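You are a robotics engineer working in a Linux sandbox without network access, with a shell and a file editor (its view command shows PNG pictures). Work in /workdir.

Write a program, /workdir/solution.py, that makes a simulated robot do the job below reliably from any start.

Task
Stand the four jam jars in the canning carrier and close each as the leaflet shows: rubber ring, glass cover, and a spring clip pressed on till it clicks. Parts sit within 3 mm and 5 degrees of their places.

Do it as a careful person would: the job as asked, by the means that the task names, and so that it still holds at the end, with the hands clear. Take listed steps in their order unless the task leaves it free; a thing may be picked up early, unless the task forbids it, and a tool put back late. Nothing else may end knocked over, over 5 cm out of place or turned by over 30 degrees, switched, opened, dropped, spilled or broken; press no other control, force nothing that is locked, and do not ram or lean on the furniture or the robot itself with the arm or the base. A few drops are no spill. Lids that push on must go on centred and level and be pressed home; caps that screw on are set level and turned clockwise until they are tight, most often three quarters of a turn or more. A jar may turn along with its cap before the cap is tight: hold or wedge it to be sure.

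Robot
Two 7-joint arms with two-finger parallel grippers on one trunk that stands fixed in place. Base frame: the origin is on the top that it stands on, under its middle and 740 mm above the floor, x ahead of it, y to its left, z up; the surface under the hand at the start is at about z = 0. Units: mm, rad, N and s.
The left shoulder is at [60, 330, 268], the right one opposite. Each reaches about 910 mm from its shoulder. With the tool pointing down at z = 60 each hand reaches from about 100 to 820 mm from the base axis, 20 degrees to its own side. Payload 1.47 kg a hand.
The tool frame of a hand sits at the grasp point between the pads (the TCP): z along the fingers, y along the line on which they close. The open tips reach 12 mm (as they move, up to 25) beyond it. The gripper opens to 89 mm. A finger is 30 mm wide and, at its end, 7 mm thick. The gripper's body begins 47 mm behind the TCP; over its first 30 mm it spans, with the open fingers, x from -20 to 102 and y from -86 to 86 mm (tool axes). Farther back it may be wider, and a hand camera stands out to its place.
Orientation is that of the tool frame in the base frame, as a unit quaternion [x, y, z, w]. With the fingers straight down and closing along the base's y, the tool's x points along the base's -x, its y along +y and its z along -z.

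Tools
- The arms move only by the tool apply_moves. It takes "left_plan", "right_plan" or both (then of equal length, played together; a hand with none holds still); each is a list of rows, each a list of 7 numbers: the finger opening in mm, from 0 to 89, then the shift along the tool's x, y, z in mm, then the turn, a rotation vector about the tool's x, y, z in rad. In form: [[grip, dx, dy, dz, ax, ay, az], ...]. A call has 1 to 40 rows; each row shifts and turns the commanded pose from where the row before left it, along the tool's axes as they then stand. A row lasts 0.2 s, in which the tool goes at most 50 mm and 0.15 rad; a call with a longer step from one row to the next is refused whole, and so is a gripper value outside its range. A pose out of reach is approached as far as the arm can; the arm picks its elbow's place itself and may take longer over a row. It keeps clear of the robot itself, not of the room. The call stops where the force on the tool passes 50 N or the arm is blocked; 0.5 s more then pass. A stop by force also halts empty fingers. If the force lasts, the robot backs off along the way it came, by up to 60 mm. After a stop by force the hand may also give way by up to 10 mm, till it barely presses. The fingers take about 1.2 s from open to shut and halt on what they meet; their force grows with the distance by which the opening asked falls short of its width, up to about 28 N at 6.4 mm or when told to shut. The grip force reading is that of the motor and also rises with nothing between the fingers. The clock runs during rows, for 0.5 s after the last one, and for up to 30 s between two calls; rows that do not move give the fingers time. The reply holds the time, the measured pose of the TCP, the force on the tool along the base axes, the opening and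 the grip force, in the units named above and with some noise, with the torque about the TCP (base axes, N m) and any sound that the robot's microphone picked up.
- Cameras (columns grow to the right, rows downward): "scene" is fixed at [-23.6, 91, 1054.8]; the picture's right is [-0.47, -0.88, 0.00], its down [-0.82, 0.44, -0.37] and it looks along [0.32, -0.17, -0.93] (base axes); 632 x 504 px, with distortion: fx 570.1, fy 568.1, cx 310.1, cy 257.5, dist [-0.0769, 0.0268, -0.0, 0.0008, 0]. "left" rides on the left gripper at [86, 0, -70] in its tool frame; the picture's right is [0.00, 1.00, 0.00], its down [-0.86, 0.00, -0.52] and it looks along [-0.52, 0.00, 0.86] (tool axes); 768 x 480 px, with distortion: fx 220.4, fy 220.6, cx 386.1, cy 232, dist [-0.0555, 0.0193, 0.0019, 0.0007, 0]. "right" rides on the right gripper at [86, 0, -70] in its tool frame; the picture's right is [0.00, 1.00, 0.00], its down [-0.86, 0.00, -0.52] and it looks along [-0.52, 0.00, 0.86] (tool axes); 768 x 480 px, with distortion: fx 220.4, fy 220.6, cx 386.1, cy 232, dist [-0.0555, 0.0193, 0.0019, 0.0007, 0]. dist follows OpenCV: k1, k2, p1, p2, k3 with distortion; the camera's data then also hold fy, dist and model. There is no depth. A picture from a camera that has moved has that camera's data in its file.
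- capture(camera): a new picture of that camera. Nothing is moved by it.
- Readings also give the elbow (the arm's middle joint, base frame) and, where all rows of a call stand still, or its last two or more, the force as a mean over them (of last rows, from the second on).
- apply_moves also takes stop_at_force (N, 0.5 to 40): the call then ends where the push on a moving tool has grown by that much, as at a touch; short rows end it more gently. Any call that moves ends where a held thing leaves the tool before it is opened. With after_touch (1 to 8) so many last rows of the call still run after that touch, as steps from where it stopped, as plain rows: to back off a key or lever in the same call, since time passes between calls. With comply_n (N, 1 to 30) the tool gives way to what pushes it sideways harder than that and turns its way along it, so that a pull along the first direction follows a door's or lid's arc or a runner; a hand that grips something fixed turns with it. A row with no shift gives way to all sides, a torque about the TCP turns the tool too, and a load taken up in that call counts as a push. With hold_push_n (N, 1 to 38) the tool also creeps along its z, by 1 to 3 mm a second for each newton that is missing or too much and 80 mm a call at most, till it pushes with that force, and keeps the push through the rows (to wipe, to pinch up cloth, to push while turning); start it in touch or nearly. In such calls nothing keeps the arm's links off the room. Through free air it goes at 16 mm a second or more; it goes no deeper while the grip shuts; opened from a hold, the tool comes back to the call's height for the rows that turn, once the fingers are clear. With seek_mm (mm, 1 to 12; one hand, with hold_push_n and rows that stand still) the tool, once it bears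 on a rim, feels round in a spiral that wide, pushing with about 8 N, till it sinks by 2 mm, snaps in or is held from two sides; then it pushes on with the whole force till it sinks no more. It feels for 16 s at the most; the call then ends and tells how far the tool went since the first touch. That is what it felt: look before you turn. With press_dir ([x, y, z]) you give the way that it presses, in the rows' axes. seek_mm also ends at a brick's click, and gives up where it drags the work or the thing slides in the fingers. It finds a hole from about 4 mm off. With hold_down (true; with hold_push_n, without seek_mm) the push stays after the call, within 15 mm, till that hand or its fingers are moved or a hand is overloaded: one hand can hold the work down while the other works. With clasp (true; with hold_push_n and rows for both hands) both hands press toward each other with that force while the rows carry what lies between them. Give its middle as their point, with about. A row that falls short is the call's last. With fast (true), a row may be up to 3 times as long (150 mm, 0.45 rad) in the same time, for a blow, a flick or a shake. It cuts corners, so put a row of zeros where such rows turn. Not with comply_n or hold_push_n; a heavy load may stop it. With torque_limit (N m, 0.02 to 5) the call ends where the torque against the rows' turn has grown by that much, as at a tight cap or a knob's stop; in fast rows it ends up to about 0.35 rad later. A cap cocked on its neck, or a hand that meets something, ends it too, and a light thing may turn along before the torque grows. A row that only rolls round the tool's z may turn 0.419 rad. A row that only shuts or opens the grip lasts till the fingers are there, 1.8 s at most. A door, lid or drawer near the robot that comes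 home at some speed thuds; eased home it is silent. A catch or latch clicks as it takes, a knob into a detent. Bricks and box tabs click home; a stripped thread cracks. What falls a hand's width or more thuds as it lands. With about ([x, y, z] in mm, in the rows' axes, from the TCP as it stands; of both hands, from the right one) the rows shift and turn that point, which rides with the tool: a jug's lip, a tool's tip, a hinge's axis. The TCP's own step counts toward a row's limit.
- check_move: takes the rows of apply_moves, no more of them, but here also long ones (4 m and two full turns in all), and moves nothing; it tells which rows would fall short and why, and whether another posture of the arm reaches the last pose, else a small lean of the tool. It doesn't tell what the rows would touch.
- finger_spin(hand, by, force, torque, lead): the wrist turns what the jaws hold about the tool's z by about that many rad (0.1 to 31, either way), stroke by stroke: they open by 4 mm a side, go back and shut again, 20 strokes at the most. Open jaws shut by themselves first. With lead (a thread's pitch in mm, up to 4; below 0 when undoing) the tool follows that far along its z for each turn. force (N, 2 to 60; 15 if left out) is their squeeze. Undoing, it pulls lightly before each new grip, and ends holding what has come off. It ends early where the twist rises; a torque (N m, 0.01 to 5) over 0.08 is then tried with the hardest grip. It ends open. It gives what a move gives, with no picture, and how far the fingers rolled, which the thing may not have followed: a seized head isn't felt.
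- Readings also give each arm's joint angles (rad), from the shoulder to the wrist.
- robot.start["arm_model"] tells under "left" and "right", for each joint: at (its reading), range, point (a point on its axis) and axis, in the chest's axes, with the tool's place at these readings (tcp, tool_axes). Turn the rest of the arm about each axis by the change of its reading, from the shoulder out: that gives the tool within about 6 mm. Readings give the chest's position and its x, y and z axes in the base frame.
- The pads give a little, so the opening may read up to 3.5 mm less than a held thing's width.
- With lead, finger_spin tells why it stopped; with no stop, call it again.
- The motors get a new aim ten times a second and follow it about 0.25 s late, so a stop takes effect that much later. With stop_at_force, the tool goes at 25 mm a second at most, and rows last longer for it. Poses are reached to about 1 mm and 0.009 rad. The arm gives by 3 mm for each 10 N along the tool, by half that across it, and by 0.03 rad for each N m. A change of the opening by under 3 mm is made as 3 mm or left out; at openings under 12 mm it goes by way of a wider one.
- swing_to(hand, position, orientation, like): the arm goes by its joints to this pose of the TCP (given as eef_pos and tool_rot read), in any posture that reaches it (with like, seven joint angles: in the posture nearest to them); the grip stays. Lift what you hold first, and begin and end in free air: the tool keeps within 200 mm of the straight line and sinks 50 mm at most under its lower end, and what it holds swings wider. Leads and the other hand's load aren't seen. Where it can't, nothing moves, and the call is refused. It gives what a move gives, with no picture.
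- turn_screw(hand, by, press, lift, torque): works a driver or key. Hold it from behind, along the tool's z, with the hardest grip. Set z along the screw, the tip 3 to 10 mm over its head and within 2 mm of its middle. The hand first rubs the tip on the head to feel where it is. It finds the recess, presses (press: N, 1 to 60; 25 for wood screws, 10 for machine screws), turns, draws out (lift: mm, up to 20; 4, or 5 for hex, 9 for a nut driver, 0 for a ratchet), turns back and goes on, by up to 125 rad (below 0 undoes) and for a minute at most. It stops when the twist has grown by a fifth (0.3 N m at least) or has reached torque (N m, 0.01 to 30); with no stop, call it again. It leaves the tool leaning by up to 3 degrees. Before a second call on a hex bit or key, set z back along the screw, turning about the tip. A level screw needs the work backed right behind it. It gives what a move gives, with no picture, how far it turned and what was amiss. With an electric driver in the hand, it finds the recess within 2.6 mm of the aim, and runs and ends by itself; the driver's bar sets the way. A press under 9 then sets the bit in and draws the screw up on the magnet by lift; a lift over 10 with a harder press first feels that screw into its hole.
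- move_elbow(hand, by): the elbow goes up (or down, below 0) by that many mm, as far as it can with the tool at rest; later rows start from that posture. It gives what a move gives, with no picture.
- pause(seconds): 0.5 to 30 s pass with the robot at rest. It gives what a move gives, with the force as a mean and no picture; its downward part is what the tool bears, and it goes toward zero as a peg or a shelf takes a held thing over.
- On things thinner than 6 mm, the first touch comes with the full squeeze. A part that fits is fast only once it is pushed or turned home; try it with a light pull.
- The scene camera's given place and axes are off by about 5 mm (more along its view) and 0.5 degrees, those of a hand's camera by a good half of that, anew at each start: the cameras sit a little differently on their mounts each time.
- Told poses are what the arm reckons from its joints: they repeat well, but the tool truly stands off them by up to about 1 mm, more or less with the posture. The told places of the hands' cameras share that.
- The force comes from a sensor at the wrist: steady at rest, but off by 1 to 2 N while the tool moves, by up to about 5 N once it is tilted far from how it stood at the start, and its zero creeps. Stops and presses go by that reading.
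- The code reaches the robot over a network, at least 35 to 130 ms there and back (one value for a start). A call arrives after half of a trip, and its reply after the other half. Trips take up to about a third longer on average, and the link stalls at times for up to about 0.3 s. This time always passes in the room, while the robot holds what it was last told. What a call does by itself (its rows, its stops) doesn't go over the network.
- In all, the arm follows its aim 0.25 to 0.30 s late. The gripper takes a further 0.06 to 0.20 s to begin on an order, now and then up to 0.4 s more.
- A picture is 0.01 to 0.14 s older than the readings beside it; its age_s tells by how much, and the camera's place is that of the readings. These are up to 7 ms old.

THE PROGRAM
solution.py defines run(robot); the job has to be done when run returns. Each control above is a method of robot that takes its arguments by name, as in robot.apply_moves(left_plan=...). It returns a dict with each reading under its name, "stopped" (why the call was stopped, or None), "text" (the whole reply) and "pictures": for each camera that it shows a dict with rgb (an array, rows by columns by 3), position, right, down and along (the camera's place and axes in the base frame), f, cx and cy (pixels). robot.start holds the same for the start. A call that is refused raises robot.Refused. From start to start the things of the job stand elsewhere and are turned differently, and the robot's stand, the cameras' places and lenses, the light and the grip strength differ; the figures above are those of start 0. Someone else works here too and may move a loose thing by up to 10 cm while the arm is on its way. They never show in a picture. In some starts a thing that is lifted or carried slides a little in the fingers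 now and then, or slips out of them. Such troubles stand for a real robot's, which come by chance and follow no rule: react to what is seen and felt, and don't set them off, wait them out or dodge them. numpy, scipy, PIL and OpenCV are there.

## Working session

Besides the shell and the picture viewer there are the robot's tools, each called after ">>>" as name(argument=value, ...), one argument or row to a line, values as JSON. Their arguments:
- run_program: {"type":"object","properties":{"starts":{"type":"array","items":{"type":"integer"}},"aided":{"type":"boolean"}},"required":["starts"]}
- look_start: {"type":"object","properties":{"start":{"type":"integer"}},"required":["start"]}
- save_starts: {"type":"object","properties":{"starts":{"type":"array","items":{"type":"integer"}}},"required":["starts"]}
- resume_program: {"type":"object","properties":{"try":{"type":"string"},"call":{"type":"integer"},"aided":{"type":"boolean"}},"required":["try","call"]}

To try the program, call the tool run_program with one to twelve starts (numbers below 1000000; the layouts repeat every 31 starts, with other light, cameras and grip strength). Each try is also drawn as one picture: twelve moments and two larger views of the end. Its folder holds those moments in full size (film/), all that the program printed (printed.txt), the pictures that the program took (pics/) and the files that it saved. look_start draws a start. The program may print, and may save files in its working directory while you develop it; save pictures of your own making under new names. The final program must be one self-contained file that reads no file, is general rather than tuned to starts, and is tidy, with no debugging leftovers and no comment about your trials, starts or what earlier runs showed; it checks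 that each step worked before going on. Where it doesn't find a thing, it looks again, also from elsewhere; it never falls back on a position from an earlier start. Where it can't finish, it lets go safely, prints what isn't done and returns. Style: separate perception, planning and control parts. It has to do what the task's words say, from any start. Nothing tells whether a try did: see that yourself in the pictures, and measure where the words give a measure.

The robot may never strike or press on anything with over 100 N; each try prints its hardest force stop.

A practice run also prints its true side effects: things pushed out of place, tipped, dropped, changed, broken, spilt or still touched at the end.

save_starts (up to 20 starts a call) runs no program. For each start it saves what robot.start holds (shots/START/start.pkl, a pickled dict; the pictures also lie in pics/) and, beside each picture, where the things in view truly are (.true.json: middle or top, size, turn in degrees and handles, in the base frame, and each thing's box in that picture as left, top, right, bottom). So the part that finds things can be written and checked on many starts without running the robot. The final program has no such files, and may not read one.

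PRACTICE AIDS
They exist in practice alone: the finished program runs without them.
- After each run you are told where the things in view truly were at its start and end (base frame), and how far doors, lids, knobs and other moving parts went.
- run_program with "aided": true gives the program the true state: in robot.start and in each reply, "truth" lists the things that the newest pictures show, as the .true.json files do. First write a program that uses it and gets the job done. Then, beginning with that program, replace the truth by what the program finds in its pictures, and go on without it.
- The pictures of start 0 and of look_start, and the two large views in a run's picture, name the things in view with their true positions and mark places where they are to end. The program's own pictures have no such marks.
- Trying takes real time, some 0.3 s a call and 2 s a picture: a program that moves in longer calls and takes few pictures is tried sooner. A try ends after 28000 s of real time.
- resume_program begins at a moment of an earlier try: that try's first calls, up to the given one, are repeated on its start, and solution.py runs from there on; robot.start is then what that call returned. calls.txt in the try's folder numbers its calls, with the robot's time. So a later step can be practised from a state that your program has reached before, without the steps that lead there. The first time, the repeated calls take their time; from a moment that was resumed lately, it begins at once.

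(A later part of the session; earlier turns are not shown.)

```bash
cd /workdir && cat src/e_planning.py
```

```text
# ======================================================================================
# Planning
# ======================================================================================

TRANSIT_MARGIN = 15


class World:
    """What is known to stand on the bench, and how far a ball is from it."""

    def __init__(self):
        self.room = None
        self.carrier = None
        self.rack = []
        self.loose = []
        self.stacks = [[] for _ in POCKETS]
        self.on_bench = []  # spots that are known to lie on the bench
        self.tab_turn = 90

    def missing(self, kind):
        """How many places in the carrier still lack a part of this kind."""
        return sum(len(stack) <= STEPS.index(kind) for stack in self.stacks)

    def seat(self, stack, kind):
        """The place of a part: clips run from handle to handle, and all tabs point to one side of that."""
        pocket = self.carrier.pose @ shift(*POCKETS[[own is stack for own in self.stacks].index(True)])
        spot = (stack[-1].pose if stack else pocket)[:2, 3]
        return Thing(kind, shift(*spot, kind.seat) @ spin(heading(pocket) + self.tab_turn), stack=stack)

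    def open_places(self, kind):
        return [self.seat(stack, kind) for stack in self.stacks if len(stack) == STEPS.index(kind)]

    def work_for(self, kind):
        """The parts of this kind that are to be moved next, and the places that they may go to."""
        parts = [part for part in self.loose if part.kind.name == kind.name]
        for part in parts:
            if part.stack is not None:
                return [part], [self.seat(part.stack, kind)]
        seats = self.open_places(kind)
        # A ring whose tab points at the next jar goes on before that jar's own ring is in the fingers' way.
        inward = [seat for seat in seats if apart(seat.pose @ shift(-42), self.carrier.pose) < 60]
        return parts, inward if kind is RING and inward else seats

    def load(self):
        """Balls that wrap what stands in the carrier."""
        return np.vstack([np.zeros((0, 4))] + [placed_balls(part.pose, part.kind.bulk) for part in sum(self.stacks, [])])

    def move_carrier(self, pose):
        for part in sum(self.stacks, []):
            part.pose = pose @ inv(self.carrier.pose) @ part.pose
        self.carrier.pose = pose

    def things(self):
        return [self.carrier] * (self.carrier is not None) + self.rack + self.loose + sum(self.stacks, [])

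    def posts(self, without=()):
        posts = [np.zeros((0, 4))]
        for thing in self.things():
            if thing not in without:
                own = np.array(thing.kind.posts, float)
                placed = carry(thing.pose, own[:, [0, 1, 3]])
                posts.append(np.c_[placed[:, :2], own[:, 2], placed[:, 2]])
        return np.vstack(posts)

    def gaps(self, balls, without=()):
        """For each set of balls, its least distance from the things and the room."""
        gaps = np.full(balls.shape[:2], np.inf) if self.room is None else self.room.gaps(balls) - 5
        low = balls[..., 2] - balls[..., 3] < 150
        posts, near = self.posts(without), balls[low]
        if len(posts) and len(near):
            beside = np.hypot(near[:, :1] - posts[:, 0], near[:, 1:2] - posts[:, 1]) - posts[:, 2]
            above = near[:, 2:3] - posts[:, 3]
            distance = np.where((beside > 0) & (above > 0), np.hypot(beside, above), np.maximum(beside, above))
            gaps[low] = np.minimum(gaps[low], distance.min(1) - near[:, 3])
        return gaps.min(1)


def loaded_hand(opening, kind=None, hold=None):
    """The balls of a hand together with those of the part that it holds."""
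    if kind is None:
        return hand_balls(opening)
    return np.vstack([hand_balls(opening), placed_balls(inv(hold), kind.bulk)])


@dataclass
class Visit:
    """The hand stops over a thing or a place and goes straight down to it."""
    target: Thing
    pose: np.ndarray  # the part's pose, turned as the hand needs it
    hover: np.ndarray
    posture: np.ndarray
    cost: float


@dataclass
class Move:
    hand: str
    grip: Grip
    pick: Visit
    place: Visit
    cost: float


def cheapest(options):
    return min((option for option in options if option is not None), key=lambda option: option.cost, default=None)


def shortest_path(nodes, is_free):
    """The numbers of the nodes on the shortest way from the first to the second, or None."""
    queue, done = [(0.0, 0.0, [0])], set()
    while queue:
        _, length, path = heapq.heappop(queue)
        if path[-1] in done or (len(path) > 1 and not is_free(*path[-2:])):
            continue
        if path[-1] == 1:
            return path
        done.add(path[-1])
        lengths = length + 0.3 + np.linalg.norm(nodes - nodes[path[-1]], axis=1)
        for node in set(range(len(nodes))) - done:
            heapq.heappush(queue, (lengths[node] + np.linalg.norm(nodes[node] - nodes[1]), lengths[node], path + [node]))
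    return None


class Planner:
    """Chooses hands, grips and ways. One arm works at a time while the other is parked."""

    def __init__(self, start, world):
        self.world = world
        self.chains = {hand: Chain(start, hand) for hand in HANDS}
        self.shunned = []
        self.working = None
        self.parking, self.resting = {}, {}
        for hand, chain in self.chains.items():
            pose = shift(chain.shoulder[0] + 290, chain.shoulder[1], 520) @ DOWNWARD
            self.parking[hand] = pose, chain.solve(pose[None])[0][0]
            self.rest(hand, np.array(start[f"{hand}_joint angles"]))
            world.on_bench.append(chain.shoulder[:2])
        world.room = Fence(np.vstack(list(self.resting.values())))

    def rest(self, hand, posture):
        """Notes how an arm stands while the other one works."""
        chain = self.chains[hand]
        tool, points, axes = chain.forward(posture[None])
        self.resting[hand] = np.vstack([chain.link_balls(points, axes)[0], chain.column_balls(),
                                        placed_balls(tool[0], hand_balls(80))])

    def robot_balls(self, hand, posture, tool, opening):
        """The balls of the whole robot while this hand works."""
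        chain = self.chains[hand]
        return np.vstack([chain.link_balls(*chain.forward(posture[None])[1:])[0], chain.column_balls(),
                          placed_balls(tool, hand_balls(opening)), self.resting[other(hand)], POLE])

    def leeway(self, hand, postures):
        """For each posture, how much nearer to its own column the arm would let itself come."""
        chain = self.chains[hand]
        tool, points, axes = chain.forward(postures)
        return np.minimum(ball_gaps(placed_balls(tool, hand_balls(55)), chain.column_balls()) - 8,
                          ball_gaps(chain.link_balls(points, axes)[:, 7:], chain.column_balls()) - 17)

    def gaps(self, hand, postures, balls, without=(), on_bench=False):
        """For each posture, the least distance of arm and hand from anything else."""
        chain = self.chains[hand]
        tool, points, axes = chain.forward(postures)
        own, links = placed_balls(tool, balls), chain.link_balls(points, axes)
        body = np.concatenate([own, links], 1)
        over_bench = own[..., 2] - own[..., 3] + np.where(on_bench & (balls[:, 3] < 10), TRANSIT_MARGIN, 0)
        return np.min([self.world.gaps(body, without), over_bench.min(1), self.leeway(hand, postures),
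                       ball_gaps(body, np.vstack([POLE, self.resting[other(hand)]])) - 5,
                       ball_gaps(own, chain.column_balls()), ball_gaps(own, links[:, :4])], 0)

    def shun(self, hand, pose):
        """Makes a pose that has not worked out, and those near it, a poor choice."""
        self.shunned.append((hand, pose))

    def effort(self, hand, poses, postures, gaps):
        effort = (np.abs(postures) @ [0, 0, 1.5, 0, 0.5, 0, 0.3] + 4 * np.maximum(0, 1 - postures[:, 3])
                  + 3 * np.maximum(0, np.abs(postures[:, 6]) - 2.6) + np.maximum(0, 25 - gaps) / 8
                  + np.maximum(0, 32 - self.leeway(hand, postures)) / 3)
        for pose in (pose for shunning, pose in self.shunned if shunning == hand):
            unlike = np.abs(poses - pose)
            effort += 20 * np.maximum(0, 0.6 - unlike[:, :3, :3].max((1, 2))) * (unlike[:, :3, 3].max(1) < 25)
        return effort

    def viewpoint(self, hand, poses, opening):
        """One of the poses that the hand can go to, the earlier the better, and its posture; or None."""
        postures, good = self.chains[hand].solve(poses)
        gaps = self.gaps(hand, postures, hand_balls(opening))
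        effort = np.where(good & (gaps > TRANSIT_MARGIN), self.effort(hand, poses, postures, gaps), np.inf)
        best = (effort + np.arange(len(poses))).argmin()
        return (poses[best], postures[best]) if np.isfinite(effort[best]) else None

    def vantages(self, hand, spot, height, turn):
        """Poses for a look at a spot from near by; the turn counts from the way that the arm points."""
        shoulder = self.chains[hand].shoulder[:2]
        distance, bearing = np.linalg.norm(spot - shoulder), np.degrees(np.arctan2(*(spot - shoulder)[::-1]))
        return np.array([shift(*shoulder, height) @ spin(bearing) @ shift(out) @ spin(turn + more) @ shift(-45) @ DOWNWARD
                         for more in (0, -0.3 * turn) for out in
                         np.clip(distance, 330, 640) - np.sign(distance - 400) * np.array([0, 50, 100, 150])])

    def is_free(self, part):
        """Whether a loose part could really stand where one seems to be."""
        ball = np.array([[[*part.middle, part.pose[2, 3] + 8, 1]]])
        body = np.vstack([POLE] + [chain.column_balls() for chain in self.chains.values()])
        reach = min(np.linalg.norm(part.middle - chain.shoulder[:2]) for chain in self.chains.values())
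        return reach < 860 and self.world.gaps(ball)[0] > 3 and ball_gaps(ball, body)[0] > 20

    def visits(self, hand, targets, grip, hold):
        """For each target, the best way for this hand to get there with this grip, or None."""
        visits = [None] * len(targets)
        for index, target in enumerate(targets):
            kind, chain = target.kind, self.chains[hand]
            poses = np.array([target.pose @ spin(turn) for turn in kind.turns])
            contacts = poses @ hold
            hovers = shift(z=kind.hover) @ contacts
            wrists = contacts[:, :3, 3] - WRIST_BEHIND * contacts[:, :3, 2]
            near = ((np.linalg.norm(wrists - chain.shoulder, axis=1) < 730)
                    & (carry(contacts, grip.corners)[..., 2].min(1) > -0.5))
            if not near.any():
                continue
            low, good = chain.solve(contacts)
            good &= near
            if not good.any():
                continue
            poses, hovers, low = poses[good], hovers[good], low[good]
            high, good = chain.solve(hovers, low)
            without = [target] + [part for part in self.world.things() if part.stack is not None
                                  and apart(part.pose, target.pose) < 20]
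            fingers = np.vstack([hand_balls(grip.opening), hand_balls(grip.width)])
            low_gaps = np.minimum(self.gaps(hand, low, fingers, without, on_bench=True),
                                  self.gaps(hand, (low + high) / 2, fingers, without, on_bench=True))
            high_gaps = self.gaps(hand, high, loaded_hand(grip.opening, kind, hold), without)
            good &= (low_gaps > -1) & (high_gaps > 3) & (np.abs(high - low).max(1) < 1.2)
            effort = np.where(good, self.effort(hand, hovers, high, np.minimum(low_gaps, high_gaps)) + np.maximum(0, 4 - low_gaps), np.inf)
            best = effort.argmin()
            if np.isfinite(effort[best]):
                visits[index] = Visit(target, poses[best], hovers[best], high[best], effort[best] + target.cost)
        return visits

    def moves(self, things, places, raising=False):
        """For each thing, the best move that takes it to one of the places, or None."""
        best = [None] * len(things)
        if not things or not places:
            return best
        for grip in (RAISING_GRIPS if raising else GRIPS)[things[0].kind]:
            for hand in HANDS if grip.final or places[0].stack is None else ():
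                wanted = [index for index, move in enumerate(best) if move is None or move.cost > grip.cost + 2]
                picks = self.visits(hand, [things[index] for index in wanted], grip, grip.hold)
                if not any(picks):
                    continue
                place = cheapest(self.visits(hand, places, grip, grip.let_go @ grip.hold))
                for index, pick in zip(wanted, picks):
                    if pick and place:
                        cost = grip.cost + pick.cost + place.cost + (hand != self.working)
                        best[index] = cheapest([best[index], Move(hand, grip, pick, place, cost)])
        return best

    def free_spots(self, count=12):
        """Bare places on the bench, spread over the part that the arms reach best."""
        spots = np.array([(x, y) for x in range(160, 680, 15) for y in range(-660, 661, 15)], float)
        balls = np.c_[spots, np.zeros((len(spots), 2))][:, None]
        sides = ConvexHull(self.world.on_bench).equations
        room = np.minimum(self.world.gaps(balls), 70 - (spots @ sides[:, :2].T + sides[:, 2]).max(1))
        reach = [np.abs(np.hypot(*(spots - chain.shoulder[:2]).T) - 450) for chain in self.chains.values()]
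        merit = np.where(room > 55, np.minimum(room, 100) - 0.25 * np.min(reach, 0) - 0.05 * np.max(reach, 0), -np.inf)
        chosen = []
        while len(chosen) < count and np.isfinite(merit.max()):
            chosen.append(spots[merit.argmax()])
            merit[np.hypot(*(spots - chosen[-1]).T) < 90] = -np.inf
        return chosen

    def bench_places(self, kind):
        turns = (0,) if kind.turns == ANY_TURN else range(0, 360 // len(kind.turns), 30)
        return [Thing(kind, shift(*spot) @ spin(turn)) for spot in self.free_spots() for turn in turns]

    def stopovers(self, kind, places, raising=False):
        """Places on the bench from which a part could be taken on to one of the given places."""
        stops = self.bench_places(kind)
        onward = self.moves(stops, places, raising)
        return [replace(stop, cost=move.cost) for stop, move in zip(stops, onward) if move]

    def way_back(self, move):
        """Where to put down the part of a move that cannot be finished: where it was, unless that was in the carrier."""
        part = move.pick.target
        places = [] if part.stack is None else self.bench_places(part.kind)
        return cheapest(self.visits(move.hand, places, move.grip, move.grip.hold)) or replace(move.pick, pose=part.pose)

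    def next_move(self, things, places):
        """The next move that brings one of the things to one of the places, or nearer to it."""
        kind = places[0].kind
        ready = [thing for thing in things if thing.kind is kind]
        lying = [thing for thing in things if thing.kind is not kind]
        move = cheapest(self.moves(ready, places))
        if move:
            return move
        stops = self.stopovers(kind, places)
        move = cheapest(self.moves(ready, stops)) or cheapest(self.moves(lying, stops, raising=True))
        if move or not lying:
            return move
        return cheapest(self.moves(lying, self.stopovers(lying[0].kind, stops, raising=True)))

    def choose_tab_turn(self):
        """Either side of the carrier will do for the tabs; takes the one that the hands reach best."""
        def effort(turn):
            self.world.tab_turn = turn
            seats = [self.world.seat(stack, RING) for stack in self.world.stacks]
            moves = [cheapest(self.moves(rings, [seat])) for seat in seats]
            visits = [cheapest(self.visits(hand, [seat], grip, grip.hold)[0] for hand in HANDS for grip in GRIPS[RING]
                               if grip.final)
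                      for seat in seats]
            return sum(move.cost if move else 25 + visit.cost if visit else 200 for move, visit in zip(moves, visits))

        rings = [thing for thing in self.world.loose if thing.kind is RING]
        self.world.tab_turn = min((90, 270), key=effort)

    def vias(self, hand, start, goal, upright):
        """Two lots of postures that a way may lead through: over its ends, and scattered along it."""
        chain = self.chains[hand]
        ends = chain.forward(np.array([start, goal]))[0]
        outward = ends[:, :2, 3] - chain.shoulder[:2]
        inward = outward * (380 / np.linalg.norm(outward, axis=1, keepdims=True) - 1)
        over = [(shift(*(share * way), rise) @ pose, posture) for pose, posture, way in zip(ends, (start, goal), inward)
                for share in (0, 0.5, 1) for rise in (0, 35, 80, 150, 250) if share or rise]
        yield chain.solve(*map(np.array, zip(*over)))
        seeds, dice = np.linspace(start, goal, 60), np.random.default_rng(0)
        poses = chain.forward(seeds)[0]
        poses[:, :2, 3] += dice.normal(0, 70, (len(seeds), 2))
        poses[:, 2, 3] = ends[:, 2, 3].min() + dice.uniform(0, 220, len(seeds))
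        if upright is not None:
            poses[:, :3, :3] = Rotation.from_rotvec(np.cross(poses[:, :3, :3] @ upright, (0, 0, 1))).as_matrix() @ poses[:, :3, :3]
        yield chain.solve(poses, seeds)

    def route(self, hand, start, goal, opening, kind=None, hold=None):
        """Postures from the start to the goal between which the arm can swing freely, or None. A jar stays upright."""
        chain, balls, nodes = self.chains[hand], loaded_hand(opening, kind, hold), np.array([start, goal])
        upright = hold[2, :3] if kind is JAR else None
        ends, end_gaps = chain.forward(nodes)[0], self.gaps(hand, nodes, balls)

        @functools.cache
        def is_free(first, second):
            a, b = nodes[first], nodes[second]
            postures = np.linspace(a, b, int(np.max(np.abs(b - a) / [.04, .04, .05, .05, .06, .06, .15])) + 3)
            tool = chain.forward(postures)[0]
            from_ends = np.linalg.norm(tool[:, None, :3, 3] - ends[:, :3, 3], axis=2)
            needed = np.minimum(TRANSIT_MARGIN, (end_gaps - 1 + 0.1 * from_ends).min(1))
            return ((upright is None or (tool[:, 2, :3] @ upright > 0.93).all())
                    and all((self.gaps(hand, postures[part], balls) >= needed[part]).all()
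                            for part in (slice(2, None, 6), slice(None))))

        for postures, good in self.vias(hand, start, goal, upright):
            nodes = np.vstack([nodes, postures[good & (self.gaps(hand, postures, balls) > TRANSIT_MARGIN)]])
            path = shortest_path(nodes * [1, 1, 1, 1, 0.5, 0.5, 0.3], is_free)
            if path:
                return nodes[path]
        return None

    def can_carry(self, move):
        """Whether there is a way from the one end of a move to the other; if not, both are shunned."""
        pick, place, grip = move.pick, move.place, move.grip
        if self.route(move.hand, pick.posture, place.posture, grip.width, pick.target.kind, grip.hold) is not None:
            return True
        self.shun(move.hand, pick.hover)
        self.shun(move.hand, place.hover)
        return False
```

```bash
cd /workdir && cat src/b_body.py src/c_parts.py src/f_control.py
```

```text
# ======================================================================================
# The robot's body: kinematics and shape
# ======================================================================================

HANDS = ("left", "right")
FINGER_HALF_WIDTH = 15
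WRIST_BEHIND = 247
# The camera pole between the arms, as balls (x, y, z, radius): clamp, plate and rod.
POLE = np.array([(x, y, 22, 22) for x, y, _ in circle(29, 0, 10)] + [(0, 0, 55, 40), (-85, 0, 95, 35)]
                + [(x, y, 89, 14) for x in range(-58, 63, 20) for y in (-12, 12)]
                + [(-5 - 0.22 * min(z - 100, 650), 0, z, 26) for z in range(110, 1000, 30)], float)


def other(hand):
    return HANDS[1 - HANDS.index(hand)]


def tip_reach(opening):
    """How far the fingertips stand beyond the TCP; they swing forward as they shut."""
    return np.sqrt(55 ** 2 - (opening / 2 - 8.9) ** 2) - 29.8


def hand_balls(opening):
    """Balls (x, y, z, radius) in the tool's frame that fill fingers, gripper and camera."""
    finger = [(12, 3.5, 3.5, 3.5), (11, 4.5, 11, 4.5), (10, 5.5, 21, 5.5), (8, 8, 34, 8),
              (3, 16, 48, 13), (0, 25, 62, 16), (0, 27, 78, 17)]
    balls = [(x, side * (opening / 2 + out), tip_reach(opening) - back, radius)
             for side in (-1, 1) for half, out, back, radius in finger for x in sorted({-half, 0, half})]
    body = [(0, -25, -78, 30), (0, 25, -78, 30), (0, -18, -115, 38), (0, 18, -115, 38), (0, 0, -160, 44),
            (0, 0, -200, 48), (0, 0, -245, 52), (-40, 0, -85, 18)]
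    camera = [(94, -10, -74, 15), (94, 10, -74, 15), (77, -10, -84, 15), (77, 10, -84, 15), (55, 0, -105, 20)]
    return np.array(balls + body + camera)


class Chain:
    """Kinematics of one arm; every method works on many postures at once."""

    def __init__(self, start, hand):
        model, chest = start["arm_model"][hand], np.array(start["chest position"])
        self.rest, self.limits = np.array(model["at"]), np.array(model["range"])
        self.points = np.array(model["point"]) + chest
        self.axes = np.array(model["axis"]) / np.linalg.norm(model["axis"], axis=1)[:, None]
        self.tool = rigid(model["tcp"] + chest, Rotation.from_matrix(np.transpose(model["tool_axes"])))
        self.shoulder = self.points[0]
        self.sense = np.sign(self.axes[0, 2])

    def forward(self, postures):
        """The tool's poses, and a point on each joint's axis and the axis itself."""
        pose = np.tile(np.eye(4), (len(postures), 1, 1))
        points, axes = [], []
        for joint, (point, axis) in enumerate(zip(self.points, self.axes)):
            points.append(pose[:, :3, :3] @ point + pose[:, :3, 3])
            axes.append(pose[:, :3, :3] @ axis)
            step = np.tile(np.eye(4), (len(postures), 1, 1))
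            step[:, :3, :3] = Rotation.from_rotvec(np.outer(postures[:, joint] - self.rest[joint], axis)).as_matrix()
            step[:, :3, 3] = point - step[:, :3, :3] @ point
            pose = pose @ step
        return pose @ self.tool, np.stack(points, 1), np.stack(axes, 1)

    def seeds(self, poses):
        """Elbow-up postures that point at the poses."""
        wrist = poses[:, :2, 3] - WRIST_BEHIND * poses[:, :2, 2] - self.shoulder[:2]
        postures = np.tile([0, 0.2, 0, 2.0, 0, np.pi - 2.2, 0], (len(poses), 1))
        postures[:, 0] = self.sense * np.arctan2(wrist[:, 1], wrist[:, 0])
        rest = np.swapaxes(self.forward(postures)[0], 1, 2) @ poses
        postures[:, 6] = self.sense * np.arctan2(rest[:, 1, 0] - rest[:, 0, 1], rest[:, 0, 0] + rest[:, 1, 1])
        return postures

    def solve(self, poses, seeds=None):
        """Postures near the seeds that reach the poses, and which of them do so well inside the limits."""
        postures = self.seeds(poses) if seeds is None else seeds.copy()
        mobility = np.array([1, 1, 0.1, 1, 0.6, 1, 1])
        searching = np.arange(len(poses))
        for _ in range(40):
            tool, points, axes = self.forward(postures[searching])
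            goal = poses[searching]
            twist = Rotation.from_matrix(goal[:, :3, :3] @ np.swapaxes(tool[:, :3, :3], 1, 2)).as_rotvec()
            error = np.c_[goal[:, :3, 3] - tool[:, :3, 3], 200 * twist]
            jacobian = np.concatenate([np.cross(axes, tool[:, None, :3, 3] - points), 200 * axes], 2)
            weighted = jacobian * mobility[:, None]
            damped = np.swapaxes(jacobian, 1, 2) @ weighted + 25 * np.eye(6)
            step = (weighted @ np.linalg.solve(damped, error[..., None]))[..., 0]
            postures[searching] += step * 0.4 / np.maximum(np.abs(step).max(1, keepdims=True), 0.4)
            postures[:, 3] = np.clip(postures[:, 3], 0.65, self.limits[3, 1] - 0.07)
            searching = searching[np.abs(error).max(1) > 0.2]
            if not len(searching):
                break
        postures = (postures + np.pi) % (2 * np.pi) - np.pi
        good = ((postures > self.limits[:, 0] + 0.06) & (postures < self.limits[:, 1] - 0.06)).all(1)
        good[searching] = False
        return postures, good

    def link_balls(self, points, axes):
        """Balls that fill the upper arm and the forearm, whose motors sit to one side of the joints."""
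        shoulder, bend, elbow, wrist = (points[:, joint] for joint in (0, 2, 3, 4))
        aside = axes * self.sense
        upper, fore = bend - shoulder, wrist - elbow
        centres = ([shoulder + t * upper + out * aside[:, 1] for t, out in ((0, 72), (0.3, 76), (0.45, 15), (0.65, 0))]
                   + [(shoulder + 0.7 * upper + elbow) / 2, elbow, elbow - 58 * aside[:, 3]]
                   + [wrist - back * aside[:, 4] for back in (0, 60, 120, 180)]
                   + [elbow + 0.25 * fore - 55 * aside[:, 3], wrist - 220 * aside[:, 4] - 15 * aside[:, 3]]
                   + [wrist - back * aside[:, 4] - 45 * aside[:, 5] for back in (0, 70)])
        return np.concatenate([np.stack(centres, 1), np.full((len(points), len(centres), 1), 57)], 2)

    def column_balls(self):
        """Balls that fill the column under the shoulder."""
        x, y, top = self.shoulder
        return np.array([[x, y, z, 54] for z in np.arange(20, top - 40, 20)] + [[x, y, 0, 66], [x, y, top, 62]])


# ======================================================================================
# The parts: sizes, and the ways to hold them
# ======================================================================================

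@dataclass(eq=False)
class Kind:
    name: str
    posts: list  # upright cylinders (x, y, radius, top) that fill the part
    turns: tuple  # spins that leave it looking the same
    bulk: np.ndarray = None  # balls (x, y, z, radius) that wrap it while it is carried
    seat: float = 0  # height of its frame when it is in its place
    rim: float = 0  # how far over its place it would catch on what it goes into or on to
    home: float = 0  # how far over its place it may come to rest if it has not caught there
    hover: float = 0  # how far over it, or over its place, the hand stops to look

    @property
    def top(self):
        return max(post[3] for post in self.posts)


@dataclass(eq=False)
class Thing:
    kind: Kind
    pose: np.ndarray
    cost: float = 0.0  # for a place that a part may be put: the effort left from there
    stack: list = None  # for a part or a place in the carrier: the parts that sit well in that pocket
    examined: bool = False  # whether it has been looked at from several sides where it now is

    @property
    def middle(self):
        return carry(self.pose, [(-18 * (self.kind is LYING_CLIP), 0, 0)])[0, :2]


@dataclass(eq=False)
class Grip:
    hold: np.ndarray  # the tool in the part's frame
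    width: float
    opening: float
    cost: float
    final: bool = True  # whether the part can be put in its place with it
    beyond: float = 4  # how far past its expected height the part may be lowered to find the bench
    let_go: np.ndarray = field(default_factory=shift)  # the held part as it is let go, in the frame that it then takes

    @property
    def corners(self):
        """The outer corners of the fingertips in the tool's frame."""
        return [(x, y, tip_reach(self.width)) for x in (-FINGER_HALF_WIDTH, FINGER_HALF_WIDTH)
                for y in (-self.opening / 2 - 5, self.opening / 2 + 5)]

    @property
    def floor(self):
        """The height of the fingers' lowest corner in the part's frame."""
        return carry(self.hold, self.corners)[:, 2].min()


POCKETS = [(x, y) for x in (42.7, -42.7) for y in (42.7, -42.7)]  # the carrier's handles lie on its x axis
POCKET_RADIUS, POCKET_RIM = 31, 25
RACK_TOP = 15
ANY_TURN = tuple(range(0, 360, 15))
CLIP_HALF = [(30.5, 0), (27.8, 3.5), (29.2, 6), (29.2, 26.3), (11, 26.3), (8.5, 35.5), (0, 36.5)]
CLIP_PROFILE = np.array([(0, y, z) for y, z in CLIP_HALF] + [(0, -y, z) for y, z in CLIP_HALF[-2::-1]])
CLIP_LAID = shift(z=7) @ pitch(-90)  # the clip's frame in that of a lying clip, whose hump points to -x

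CARRIER = Kind("carrier", [(0, 0, 98, 5)] + [(x, y, POCKET_RADIUS + 1.5, POCKET_RIM) for x, y in POCKETS]
               + [(x, y, 7, 65) for x in (-99, 99) for y in range(-20, 21, 8)], (0, 180))
RACK = Kind("rack", [(x, y, 4, RACK_TOP) for x in (-11, 11) for y in range(-42, 43, 7)]
            + [(x, y, 16, 5) for x in (-30, 0, 30) for y in (-30, 0, 30)], (0,))  # as much as lies under one ring
JAR = Kind("jar", [(0, 0, 27, 68), (0, 0, 20.5, 75)], ANY_TURN, seat=5, rim=20, home=5, hover=105,
           bulk=np.vstack([balls_at(circle(18, 6, 8), 9), balls_at([(0, 0, 25), (0, 0, 42), (0, 0, 58)], 27)]))
RING = Kind("ring", [(0, 0, 27.3, 3), (-31, 0, 5, 3)], (0,), seat=73, rim=7, home=3, hover=55,
            bulk=balls_at(circle(24.3, 1.5, 30), 3.5))  # its tab points to -x
COVER = Kind("cover", [(0, 0, 27.5, 12)], ANY_TURN, seat=76, rim=4, home=1.5, hover=60,
             bulk=np.vstack([balls_at(circle(21, 6, 12), 8), [(0, 0, 10, 15)]]))
UPTURNED_COVER = replace(COVER, seat=0)
CLIP = Kind("clip", [(0, y, 8, 37 if abs(y) < 10 else 28) for y in (-23, -14, -4, 4, 14, 23)], (0, 180),
            seat=63, rim=25, home=12, hover=75, bulk=balls_at(along(CLIP_PROFILE, 9)[0], 7))  # on its legs, at +y and -y
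LYING_CLIP = Kind("clip", [(x, y, 5, 14) for x, y, _ in carry(CLIP_LAID, along(CLIP_PROFILE, 9)[0])], (0,),
                  hover=65, bulk=placed_balls(CLIP_LAID, CLIP.bulk))
STEPS = (JAR, RING, COVER, CLIP)


def make_grip(point, tilt, width, opening, depth=None, floor=None, across=0.0, yaw=0.0, cost=0.0, **more):
    """Pads on both sides of a point, either a given depth past it or down to a given height.

    With a tilt above zero the hand leans away from its camera.
    """
    if depth is None:
        angle = np.radians(tilt)
        depth = (point[2] - floor - FINGER_HALF_WIDTH * abs(np.sin(angle)) - across * np.sin(angle)) / np.cos(angle)
    hold = shift(*point) @ spin(yaw) @ DOWNWARD @ pitch(tilt) @ shift(-across, 0, depth - tip_reach(width))
    return Grip(hold, width, opening, cost, **more)


def low_grip(point, tilt, width, opening, floor, **more):
    """A grip on a flat part, which a leaning finger meets with its lower corner."""
    return make_grip(point, tilt, width, opening, floor=floor, across=np.clip(-tilt / 3, -9, 9), **more)


def flipping_grip():
    """Turned on to its edge and a little farther, and let go there, an upturned cover falls over the right way up."""
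    tipped = pitch(110) @ shift(z=-6)
    rim = carry(tipped, circle(27.5, 12))
    foot = rim[rim[:, 2].argmin()]
    return low_grip((0, 0, 10), 65, 55, 72, 2.5, beyond=0, let_go=shift(-27.5, 0, 3) @ shift(*-foot) @ tipped)


def wall_grip(angle):
    """A leaning grip on the wall of a ring, to fetch one that lies too far out to be taken by its tab."""
    wall = carry(spin(angle), [(0, 24.3, 1.5)])[0]
    return make_grip(wall, 30, 6, 22, floor=0, across=-12, yaw=angle, cost=8, final=False, beyond=2)


TILTS = (0, 15, -15, 30, -30, 45)
GRIPS = {
    JAR: [make_grip((0, 0, 66), tilt, 54, 78, depth=24, cost=abs(tilt) / 8 + 3 * (tilt < 0))
          for tilt in (0, 15, 30, -15, 45)],
    RING: [make_grip((-29.2, 0, 3), tilt, 10, 20, floor=floor, across=FINGER_HALF_WIDTH, cost=cost, beyond=0)
           for tilt, floor, cost in ((-8, -3.5, 0), (0, -3, 1), (-20, -3.5, 3), (10, -7.5, 4), (-32, -3.5, 6),
                                     (-8, 0, 7), (-20, 0, 9))]
    + [wall_grip(angle) for angle in range(135, 406, 45)],
    COVER: [low_grip((0, 0, 10), tilt, 55, 72, 2.5, cost=abs(tilt) / 6) for tilt in TILTS],
    CLIP: [make_grip((0, 0, 32), 0, 21.6, 32, floor=27.6, beyond=-1)],
    LYING_CLIP: sorted([low_grip((-15, 0, 10), tilt, 61, 76, 2, yaw=yaw, cost=abs(tilt) / 10)
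                        for tilt in TILTS for yaw in (0, 180)]
                       + [low_grip((-31.7, 0, 10), tilt, 10.5, 26, 2, yaw=yaw, cost=2 + abs(tilt) / 10)
                          for tilt in TILTS for yaw in (90, 270)]
                       + [low_grip((-9, y, 10), tilt, 3, 22, 2, yaw=yaw, cost=8 + abs(tilt) / 10)
                          for y in (-29.2, 29.2) for tilt in (0, 20) for yaw in (0, 180)], key=lambda grip: grip.cost),
}
GRIPS[UPTURNED_COVER] = GRIPS[COVER]
RAISING_GRIPS = {
    # Taken by its legs with the hand leaning over its hump, a lying clip can be turned on to its feet.
    LYING_CLIP: [make_grip((-21, 0, 1.5), tilt, 61, 76, depth=0, across=-FINGER_HALF_WIDTH, cost=cost, let_go=inv(CLIP_LAID))
                 for tilt, cost in ((55, 0), (62, 1))],
    UPTURNED_COVER: [flipping_grip()],
}

# ======================================================================================
# Control
# ======================================================================================

NUDGES = [(0, 0), (-1.4, 0), (1.4, 0), (-0.7, 1.2), (-0.7, -1.2), (0.7, 1.2), (0.7, -1.2), (-2.8, 0), (2.8, 0)]


class Trouble(Exception):
    """A step did not go as planned; it may be tried again after a fresh look."""


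class Replan(Trouble):
    """A move cannot be made as planned, but nothing on the bench has gone astray."""


class Arm:
    """The motions and readings of one arm."""

    def __init__(self, robot, hand, planner):
        self.robot, self.hand, self.planner, self.chain = robot, hand, planner, planner.chains[hand]
        self.reading = robot.start
        self.aim, self.opening = self.pose, min(self.width, 88.0)  # what arm and fingers were last told
        self.station = self.pose  # where the last swing was to go
        self.kind = self.hold = self.span = None  # what the hand holds, how, and how wide that is
        self.clicked = False  # whether a click has been heard since the part was taken
        self.camera = HandCamera(robot.start["pictures"][hand], self.pose)

    def _read(self, name):
        return np.array(self.reading[f"{self.hand}_{name}"], float)

    @property
    def pose(self):
        return rigid(self._read("eef_pos"), Rotation.from_quat(self._read("tool_rot")))

    @property
    def posture(self):
        return self._read("joint angles")

    @property
    def width(self):
        return float(self._read("grip_width"))

    @property
    def force(self):
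        return self._read("contact_force")

    def _take(self, reading):
        """Takes in the reply to a move, and tells whether the move was stopped."""
        self.reading, stop = reading, reading["stopped"] or ""
        self.clicked |= any(sound in str(reading.get("heard")) for sound in ("snap", "click"))
        if stop:
            self.aim = self.pose
        if self.kind and ("left the tool" in stop or self.width < self.span - 6.5):
            name, self.kind, self.hold = self.kind.name, None, None
            raise Trouble(f"a {name} slipped out of the fingers")
        return bool(stop)

    def _play(self, rows, **options):
        return any(self._take(self.robot.apply_moves(**{f"{self.hand}_plan": rows[first:first + 40]}, **options))
                   for first in range(0, len(rows), 40))

    def glide(self, goal, step=25.0, touch=None):
        """Goes straight to the goal, or until the push grows by touch; tells whether it was stopped."""
        way = inv(self.aim) @ goal
        turn = Rotation.from_matrix(way[:3, :3]).as_rotvec()
        count = int(max(np.linalg.norm(way[:3, 3]) / step, np.linalg.norm(turn) / 0.1)) + 1
        rows = [[self.opening, *Rotation.from_rotvec(-turn * row / count).apply(way[:3, 3] / count).tolist(),
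                 *(turn / count).tolist()] for row in range(count)]
        self.aim = goal
        return self._play(rows, **({"stop_at_force": touch} if touch else {}))

    def feel_down(self, goal):
        """Goes down to the goal; tells whether it met something, as it has if it stops twice at the same height."""
        last = np.inf
        while self.glide(goal, 5, touch=4):
            if self.pose[2, 3] > last - 1:
                return True
            last = self.pose[2, 3]
        return False

    def descend(self, goal):
        """Goes down to a goal that should be in free air."""
        if self.feel_down(goal) and self.pose[2, 3] > goal[2, 3] + 2.5:
            raise Trouble("the hand met something on its way down")
        if np.linalg.norm(self.pose[:3, 3] - goal[:3, 3]) > 4.5:
            self.aim = self.pose
            self.planner.shun(self.hand, self.station)
            raise Replan("the arm fell short of its goal")

    def set_down(self, goal, beyond):
        """Lowers a part bit by bit until it stands, or to a little beyond the goal; gives how far over the goal it is."""
        rest, load, height = self.force[2], 0, self.aim[2, 3] - goal[2, 3]
        while load < 2.5 and self.pose[2, 3] > goal[2, 3] - beyond and height > -beyond - 4:
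            height -= 1.5 if load < 0.8 else 0.7
            if self.glide(shift(z=height) @ goal):
                raise Trouble("the hand met something on its way down")
            load = self.force[2] - rest
        return self.pose[2, 3] - goal[2, 3]

    def put_down_here(self):
        """As a last resort, lowers what is held on to whatever lies under it."""
        with contextlib.suppress(Trouble):
            if self.kind:
                self.feel_down(shift(z=-self.aim[2, 3]) @ self.aim)

    def feel_home(self, goal):
        """Sets the held part on its place, trying a little to each side where it catches; tells whether it went home."""
        kind = self.kind
        for x, y in NUDGES:
            nudged = shift(*goal[:3, 0] * [x, x, 0] + goal[:3, 1] * [y, y, 0]) @ goal
            self.glide(shift(z=kind.rim + 3) @ nudged)
            if self.set_down(nudged, beyond=0 if kind is RING else 3) < kind.home:
                return True
            self.glide(shift(z=kind.rim + 3) @ nudged)
        return False

    def press(self):
        """Pushes straight down, bit by bit, as hard as it may; then eases off, and tells whether a click was heard."""
        start, spot, rest = self.aim, self.pose[:2, 3], self.force[2] - 2.5
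        while not self.clicked and start[2, 3] - self.aim[2, 3] < 36 and self.force[2] - rest < 46:
            drift = self.pose[:2, 3] - spot
            if self.glide(shift(*-0.5 * drift, -2 if self.force[2] - rest < 40 else -0.7) @ self.aim):
                break
        self.glide(shift(z=self.pose[2, 3] - start[2, 3]) @ start, step=3)
        return self.clicked

    def rise(self, height):
        self.glide(shift(z=height) @ self.aim, step=15)

    def fingers(self, opening):
        self.opening = float(opening)
        self._play([[self.opening, 0, 0, 0, 0, 0, 0]] * 2)

    def grasp(self, kind, grip, hold):
        """Shuts the fingers; tells whether they hold something as wide as the part."""
        self.fingers(max(0, grip.width - 12))
        if abs(self.width - grip.width) < 3.5:
            self.kind, self.hold, self.span, self.clicked = kind, hold, self.width, False
        return self.kind is not None

    def release(self, opening, rise):
        self.kind = self.hold = None
        self.fingers(opening)
        self.rise(rise)

    def _swing(self, pose, posture, splits=2):
        """One swing; one that the arm turns down is tried in halves."""
        try:
            reading = self.robot.swing_to(hand=self.hand, position=pose[:3, 3].tolist(), like=posture.tolist(),
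                                          orientation=Rotation.from_matrix(pose[:3, :3]).as_quat().tolist())
        except self.robot.Refused as refusal:
            if not splits:
                raise Replan(f"the arm refused a swing ({refusal})") from refusal
            halfway = (self.posture + posture) / 2
            self._swing(self.chain.forward(halfway[None])[0][0], halfway, splits - 1)
            self._swing(pose, posture, splits - 1)
        else:
            self.aim = pose
            if self._take(reading):
                raise Trouble("the arm was stopped in a swing")

    def travel(self, pose, posture):
        """Swings to a pose along a free way."""
        self.station = pose
        route = self.planner.route(self.hand, self.posture, posture, self.width, self.kind, self.hold)
        try:
            if route is None:
                raise Replan("there is no free way for the arm")
            stations = np.vstack([np.linspace(a, b, int(np.abs(b - a)[:4].max() / 1.1) + 2)[1:]
                                  for a, b in zip(route, route[1:])])
            for tool, station in zip([*self.chain.forward(stations)[0][:-1], pose], stations):
                self._swing(tool, station)
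        except Trouble:
            self.planner.shun(self.hand, pose)
            raise
        self.fingers(self.opening)  # a moment for the arm to come to rest

    def look_from(self, poses):
        """The view from one of the poses, or None if the hand can get to none of them."""
        viewpoint = self.planner.viewpoint(self.hand, poses, self.width)
        if viewpoint is None:
            return None
        try:
            self.travel(*viewpoint)
        except Trouble:
            return None
        return self.look()

    def look_around(self, spot, height, turns):
        """Views of a spot from near by."""
        views = (self.look_from(self.planner.vantages(self.hand, spot, height, turn)) for turn in turns)
        return [view for view in views if view]

    def look(self):
        picture = self.robot.capture(camera=self.hand)["pictures"][self.hand]
        return View(picture, self.camera, self.planner.robot_balls(self.hand, self.posture, self.pose, self.width))
```

```bash
cd /workdir && cat lg; ./lg 022_start42 1045 1160 200 | cut -c1-220 | grep -v ' capture ' | head -90
```

```text
#!/bin/bash
# lg run from to : compact log
sed -n "$2,$3p" /workdir/runs/$1/log.txt | sed -E 's/ q \[.*\]//; s/ t [0-9.]+ [0-9]+//; s/, /,/g; s/  +/ /g; s/apply/a/; s/capture (left|right) (work|survey)/cap/; s/STOP stopped in row ([0-9]+).*/STOP\1/; s/-0\.0([],])/0\1/g; s/\.0([], ])/\1/g; s/ w ([0-9.]+) [0-9.]+/ w\1/' | awk '/^ aim/{printf " %s", $0; next} {printf "\n%s", $0} END{print ""}' | cut -c1-${4:-130}

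581 a l [285,-293.4,104.2] F [-0.1,-0.1,0.4] w54.7   aim [0.3,-0.3,0.7] 0.18
582 a l [285,-293.4,104.2] F [-0.2,0.9,2.1] w54.7   aim [0.3,-0.3,1.4] 0.18
HIGH cover 0.16
583 a l [285,-293,102.5] F [-0.3,0.4,0.1] w71.5 
584 a l [285.1,-292.8,162.7] F [0,0.3,-0.3] w71.5   aim [0.4,0.3,-0.1] 0.18
585 cap
 see cover s 0.26 d [-1.2,0,0] [0,0] err [-0.7,0.2,0]
PLACED cover [-1.25,0] 0.0
MOVE right clip [78,-882,0] -> spot [175,-105,0] tilt 55 w 61 cost 4.29 cpu 3.35
586 swing l [475.1,21.6,385.8] F [-0.2,-0.2,-0.2] w71.5 dq 0.10 
587 swing l [349.9,330.6,520.3] F [-0.2,0.1,0.2] w71.5 dq 0.00 
588 a l [350.3,330.2,520.3] F [-0.2,0.3,0.1] w71.5 
589 a r [350.3,-329.7,519.8] F [0.9,0.1,-0.4] w75.6 
590 swing r [406.6,-652.4,339.1] F [0.7,0,-0.4] w75.6 dq 0.07 
591 swing r [52,-889.3,90.8] F [0.6,-0.2,-0.8] w75.6 dq 0.01 
592 a r [49.1,-889.3,90.7] F [0.6,-0.4,-0.8] w75.6 
593 cap
 see clip s 0.05 d [-4.9,6,0] [0,-12.4] err [-76.1,-282.1,0] yaw -22 tilt 90
594 a r [49.8,-888.9,139.9] F [0.9,-0.4,-1.1] w75.6   aim [-0.1,0.3,-0.1] 0.36
595 swing r [18.1,-871.4,134] F [0.6,0.1,-0.4] w75.6 dq 0.03 
596 a r [18.3,-871.6,133.8] F [0.6,0.1,-0.2] w75.6 
597 cap
598 swing r [60.9,-841.5,133.5] F [0.8,0,-0.3] w75.6 dq 0.04 
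599 a r [60.7,-841.4,134.1] F [0.8,0.1,-0.4] w75.6 
600 cap
601 swing r [103.3,-871.4,133.9] F [0.5,0.1,-0.4] w75.6 dq 0.05 
602 a r [103.3,-871.3,133.9] F [0.5,0.2,-0.5] w75.6 
603 cap
 see clip s 0.03 d [-3.8,4.6,0] [0,-12.1] err [-74.8,-283.2,0] yaw -22 tilt 90
 wide clip s 0.05 d [-1.4,-0.9,-11.2] [0,-1.2] err [-76.1,-283.7,-8.3] yaw -23 tilt 90
 hand clip s 0.06 d [-0.1,-0.1,-0.7] [0,-0.3] err [-76.2,-283.7,-8.9] yaw -23 tilt 90
 tip clip s 0.06 d [0.2,0.2,-0.5] [-2,-0.4] err [-76.2,-283.5,-9.4] yaw -23 tilt 90
TROUBLE a clip is not where it was seen
604 a r [103.3,-871.4,133.9] F [0.5,0.4,-0.4] w75.6 
605 a r [103.4,-871.3,150.1] F [0.6,0.6,-0.2] w75.6   aim [0.2,-0.2,0.1] 0.29
606 a r [103.4,-871.3,149.8] F [0.3,0.2,-0.3] w87.6 
607 swing r [499.1,-527.1,250.7] F [0.5,0.1,-0.2] w87.6 dq 0.10 
608 swing r [379,-89.9,329.6] F [0.6,0.1,-0.5] w87.6 dq 0.02 
609 a r [379.5,-90.1,329.5] F [0.5,0.1,-0.2] w87.6 
610 cap
611 swing r [380,-290.4,329.9] F [0.6,0.4,0] w87.6 dq 0.02 
612 a r [380,-290.5,329.9] F [0.6,0.2,-0.3] w87.6 
613 cap
614 swing r [379.9,-290.1,329.5] F [0.4,0.2,-0.3] w87.6 dq 0.02 
615 a r [379.9,-290.2,329.6] F [0.5,0.4,-0.3] w87.6 
616 cap
617 swing r [339.3,-300,329.9] F [0.5,0.2,-0.6] w87.6 dq 0.00 
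618 a r [339.5,-299.9,329.8] F [0.5,0.3,-0.5] w87.6 
619 cap
620 swing r [409.5,-189.8,329.9] F [0.8,0.2,-0.2] w87.6 dq 0.03 
621 a r [409.4,-190.3,329.9] F [0.6,0.1,-0.4] w87.6 
622 cap
623 swing r [360,-59.7,330.3] F [0.4,0.1,-0.3] w87.6 dq 0.01 
624 a r [360.2,-60.2,330.4] F [0.2,0.1,-0.2] w87.6 
625 cap
626 swing r [349.9,-329.8,520] F [0.7,0.1,-0.3] w87.6 dq 0.00 
627 a r [349.9,-329.8,520] F [0.5,0,-0.4] w87.6 
628 a l [350.3,330.2,520.1] F [-0.3,0.1,0.2] w87.6 
629 swing l [379.6,90,329.7] F [-0.4,0.4,-0.1] w87.6 dq 0.03 
630 a l [379.7,90.3,330] F [-0.5,0,-0.1] w87.6 
631 cap
632 swing l [379.8,290.9,330] F [-0.1,-0.1,0.4] w87.6 dq 0.02 
633 a l [380,290.1,330.4] F [-0.2,0.2,0.5] w87.6 
634 cap
635 swing l [380.3,290.3,330.1] F [-0.4,0.2,0.6] w87.6 dq 0.01 
636 a l [380.2,290.1,330.1] F [-0.4,0,0.4] w87.6 
637 cap
638 swing l [340.1,300.2,329.7] F [0,0.3,0.5] w87.6 dq 0.00 
639 a l [340.3,300.1,329.7] F [-0.1,0,0.4] w87.6 
640 cap
641 swing l [410.2,189.4,330.3] F [-0.3,0.2,0.4] w87.6 dq 0.03 
642 a l [410.2,190.1,330.2] F [-0.3,0.2,0.4] w87.6 
643 cap
644 swing l [359.7,59.1,330.2] F [0,0.1,0.4] w87.6 dq 0.01 
645 a l [359.9,59.5,330.3] F [-0.2,0.1,0.4] w87.6 
646 cap
STOCK True [('clip',127,-595,0,23),('clip',372,-665,0,-117),('clip',488,-342,0,-115),('clip',57,-884,0,27)] carrier [330.55,-249.87] 89.89 leaflet [594.24,-126.3]
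MOVE right clip [73,-876,0] -> spot [175,-105,0] tilt 55 w 61 cost 4.23 cpu 2.69
647 swing l [349.7,330.5,519.7] F [-0.2,0.1,0.1] w87.6 dq 0.01 
648 a l [350.1,330,519.5] F [-0.2,0,0.2] w87.6 
649 a r [349.9,-329.8,519.9] F [0.7,0.2,-0.1] w75.6 
650 swing r [406.1,-660.4,350.2] F [0.1,0.1,-0.3] w75.6 dq 0.06 
651 swing r [46.3,-888.5,91.2] F [1,-0.2,-0.3] w75.6 dq 0.00 
652 a r [47,-889.3,90.9] F [0.8,0,-0.7] w75.6 
653 cap
 see clip s 0.02 d [0.2,-0.5,0] [0,-20] err [-74.6,-282.4,0] yaw -16 tilt 90
654 a r [47.6,-889,139.8] F [0.7,-0.3,-0.9] w75.6   aim [0.4,0,-0.2] 0.13
655 swing r [14.7,-868,134.8] F [0.7,-0.1,-0.1] w75.6 dq 0.04 
656 a r [14.9,-867.9,134.3] F [0.6,-0.2,-0.4] w75.6 
```

```bash
cd /workdir && cat dev/show.py; grep -n STOCK runs/022_start42/log.txt | cut -c1-420; python3 dev/show.py 022_start42 593 597
```

```text
"show.py run n1 n2 ... : pictures of capture calls with the fitted outlines (n or a-b; -r raw)"
exec(open('/workdir/dev/env.py').read())
ims=[]; raw='-r' in sys.argv; args=[a for a in sys.argv[1:] if a[0]!='-']; half=int(os.environ.get('HALF',70)); f=float(os.environ.get('F',2))
for a in args:
    if 'start' in a: r=Run(a); N=pickle.load(open(f'/workdir/runs/{a}/notes.pkl','rb')); continue
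    lo,hi=map(int,(a.split('-')*2)[:2])
    for i,rec in enumerate(r.R):
        if lo<=rec['n']<=hi:
            v=r.view(rec); ns=[n for n in N if n['rec']==i and n['what'] not in ('tip ','wide')]
            cs=[v.project(carry(n['pose'],(SEATED_OUTLINES if n.get('seated') else OUTLINES)[globals()[n['kind']]][:,:3])).mean(0) for n in ns if n['kind']!='CARRIER' or len(ns)==1]
            c=(np.mean(cs,0) if cs else np.array([386.,240])).round()
            im=zoom(cv2.getRectSubPix(v.bgr,(2*half+1,2*half+1),tuple(map(float,c))),f); im=(255*(im/255.)**0.75).astype(np.uint8)
            for n in ns*(not raw):
                g=Gauge(v,(SEATED_OUTLINES if n.get('seated') else OUTLINES)[globals()[n['kind']]],n['pose'],1e-4); P=v.project(carry(n['pose'],g.inner[::2]))
                for p in ((P-c+half+0.5)*f-0.5): cv2.circle(im,(int(p[0]*16),int(p[1]*16)),12,(0,255,255) if n['what']=='hand' else (0,255,0),-1,cv2.LINE_AA,4)
            cv2.putText(im,'%s:%d'%(r.name.split('start')[1],rec['n']),(3,12),0,0.45,(255,255,255)); ims.append(im)
grid(ims,min(len(ims),int(1450/ims[0].shape[1])),'a.png')
65:STOCK True [('jar', 519, 45, 0, 0), ('jar', 521, -93, 0, 0), ('jar', 495, -223, 0, 0), ('jar', 243, 208, 0, 0), ('ring', 373, -545, 15, -1), ('ring', 373, -455, 15, -1), ('ring', 283, -540, 15, -2), ('ring', 286, -457, 15, 1), ('cover', 398, 175, 0, 0), ('cover', 415, -93, 0, 0), ('cover', 315, -43, 0, 0), ('cover', 114, -16, 0, 0), ('clip', 127, -595, 0, 23), ('clip', 372, -665, 0, -118), ('clip', 488, -342, 0, -
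215:STOCK True [('jar', 518, -150, 0, 0), ('jar', 495, -224, 0, 0), ('jar', 243, 208, 0, 0), ('ring', 373, -544, 15, -1), ('ring', 373, -455, 15, 0), ('ring', 283, -540, 15, -1), ('ring', 286, -457, 15, 2), ('cover', 398, 175, 0, 0), ('cover', 416, -93, 0, 0), ('cover', 315, -43, 0, 0), ('cover', 114, -16, 0, 0), ('clip', 127, -595, 0, 23), ('clip', 372, -665, 0, -117), ('clip', 488, -342, 0, -115), ('clip', 66, -880
875:STOCK True [('cover', 398, 175, 0, 0), ('cover', 414, -92, 0, 0), ('cover', 114, -16, 0, 0), ('clip', 128, -594, 0, 23), ('clip', 373, -665, 0, -117), ('clip', 488, -342, 0, -115), ('clip', 61, -887, 0, 13)] carrier [330.55, -249.87] 89.89 leaflet [594.24, -126.3]
1126:STOCK True [('clip', 127, -595, 0, 23), ('clip', 372, -665, 0, -117), ('clip', 488, -342, 0, -115), ('clip', 57, -884, 0, 27)] carrier [330.55, -249.87] 89.89 leaflet [594.24, -126.3]
1196:STOCK True [('clip', 127, -595, 0, 23), ('clip', 372, -665, 0, -117), ('clip', 488, -342, 0, -116), ('clip', 162, -312, 0, 1)] carrier [330.55, -249.87] 89.89 leaflet [594.24, -126.3]
1736:STOCK True [('clip', 162, -312, 0, 0)] carrier [330.55, -249.87] 89.89 leaflet [594.24, -126.3]
```

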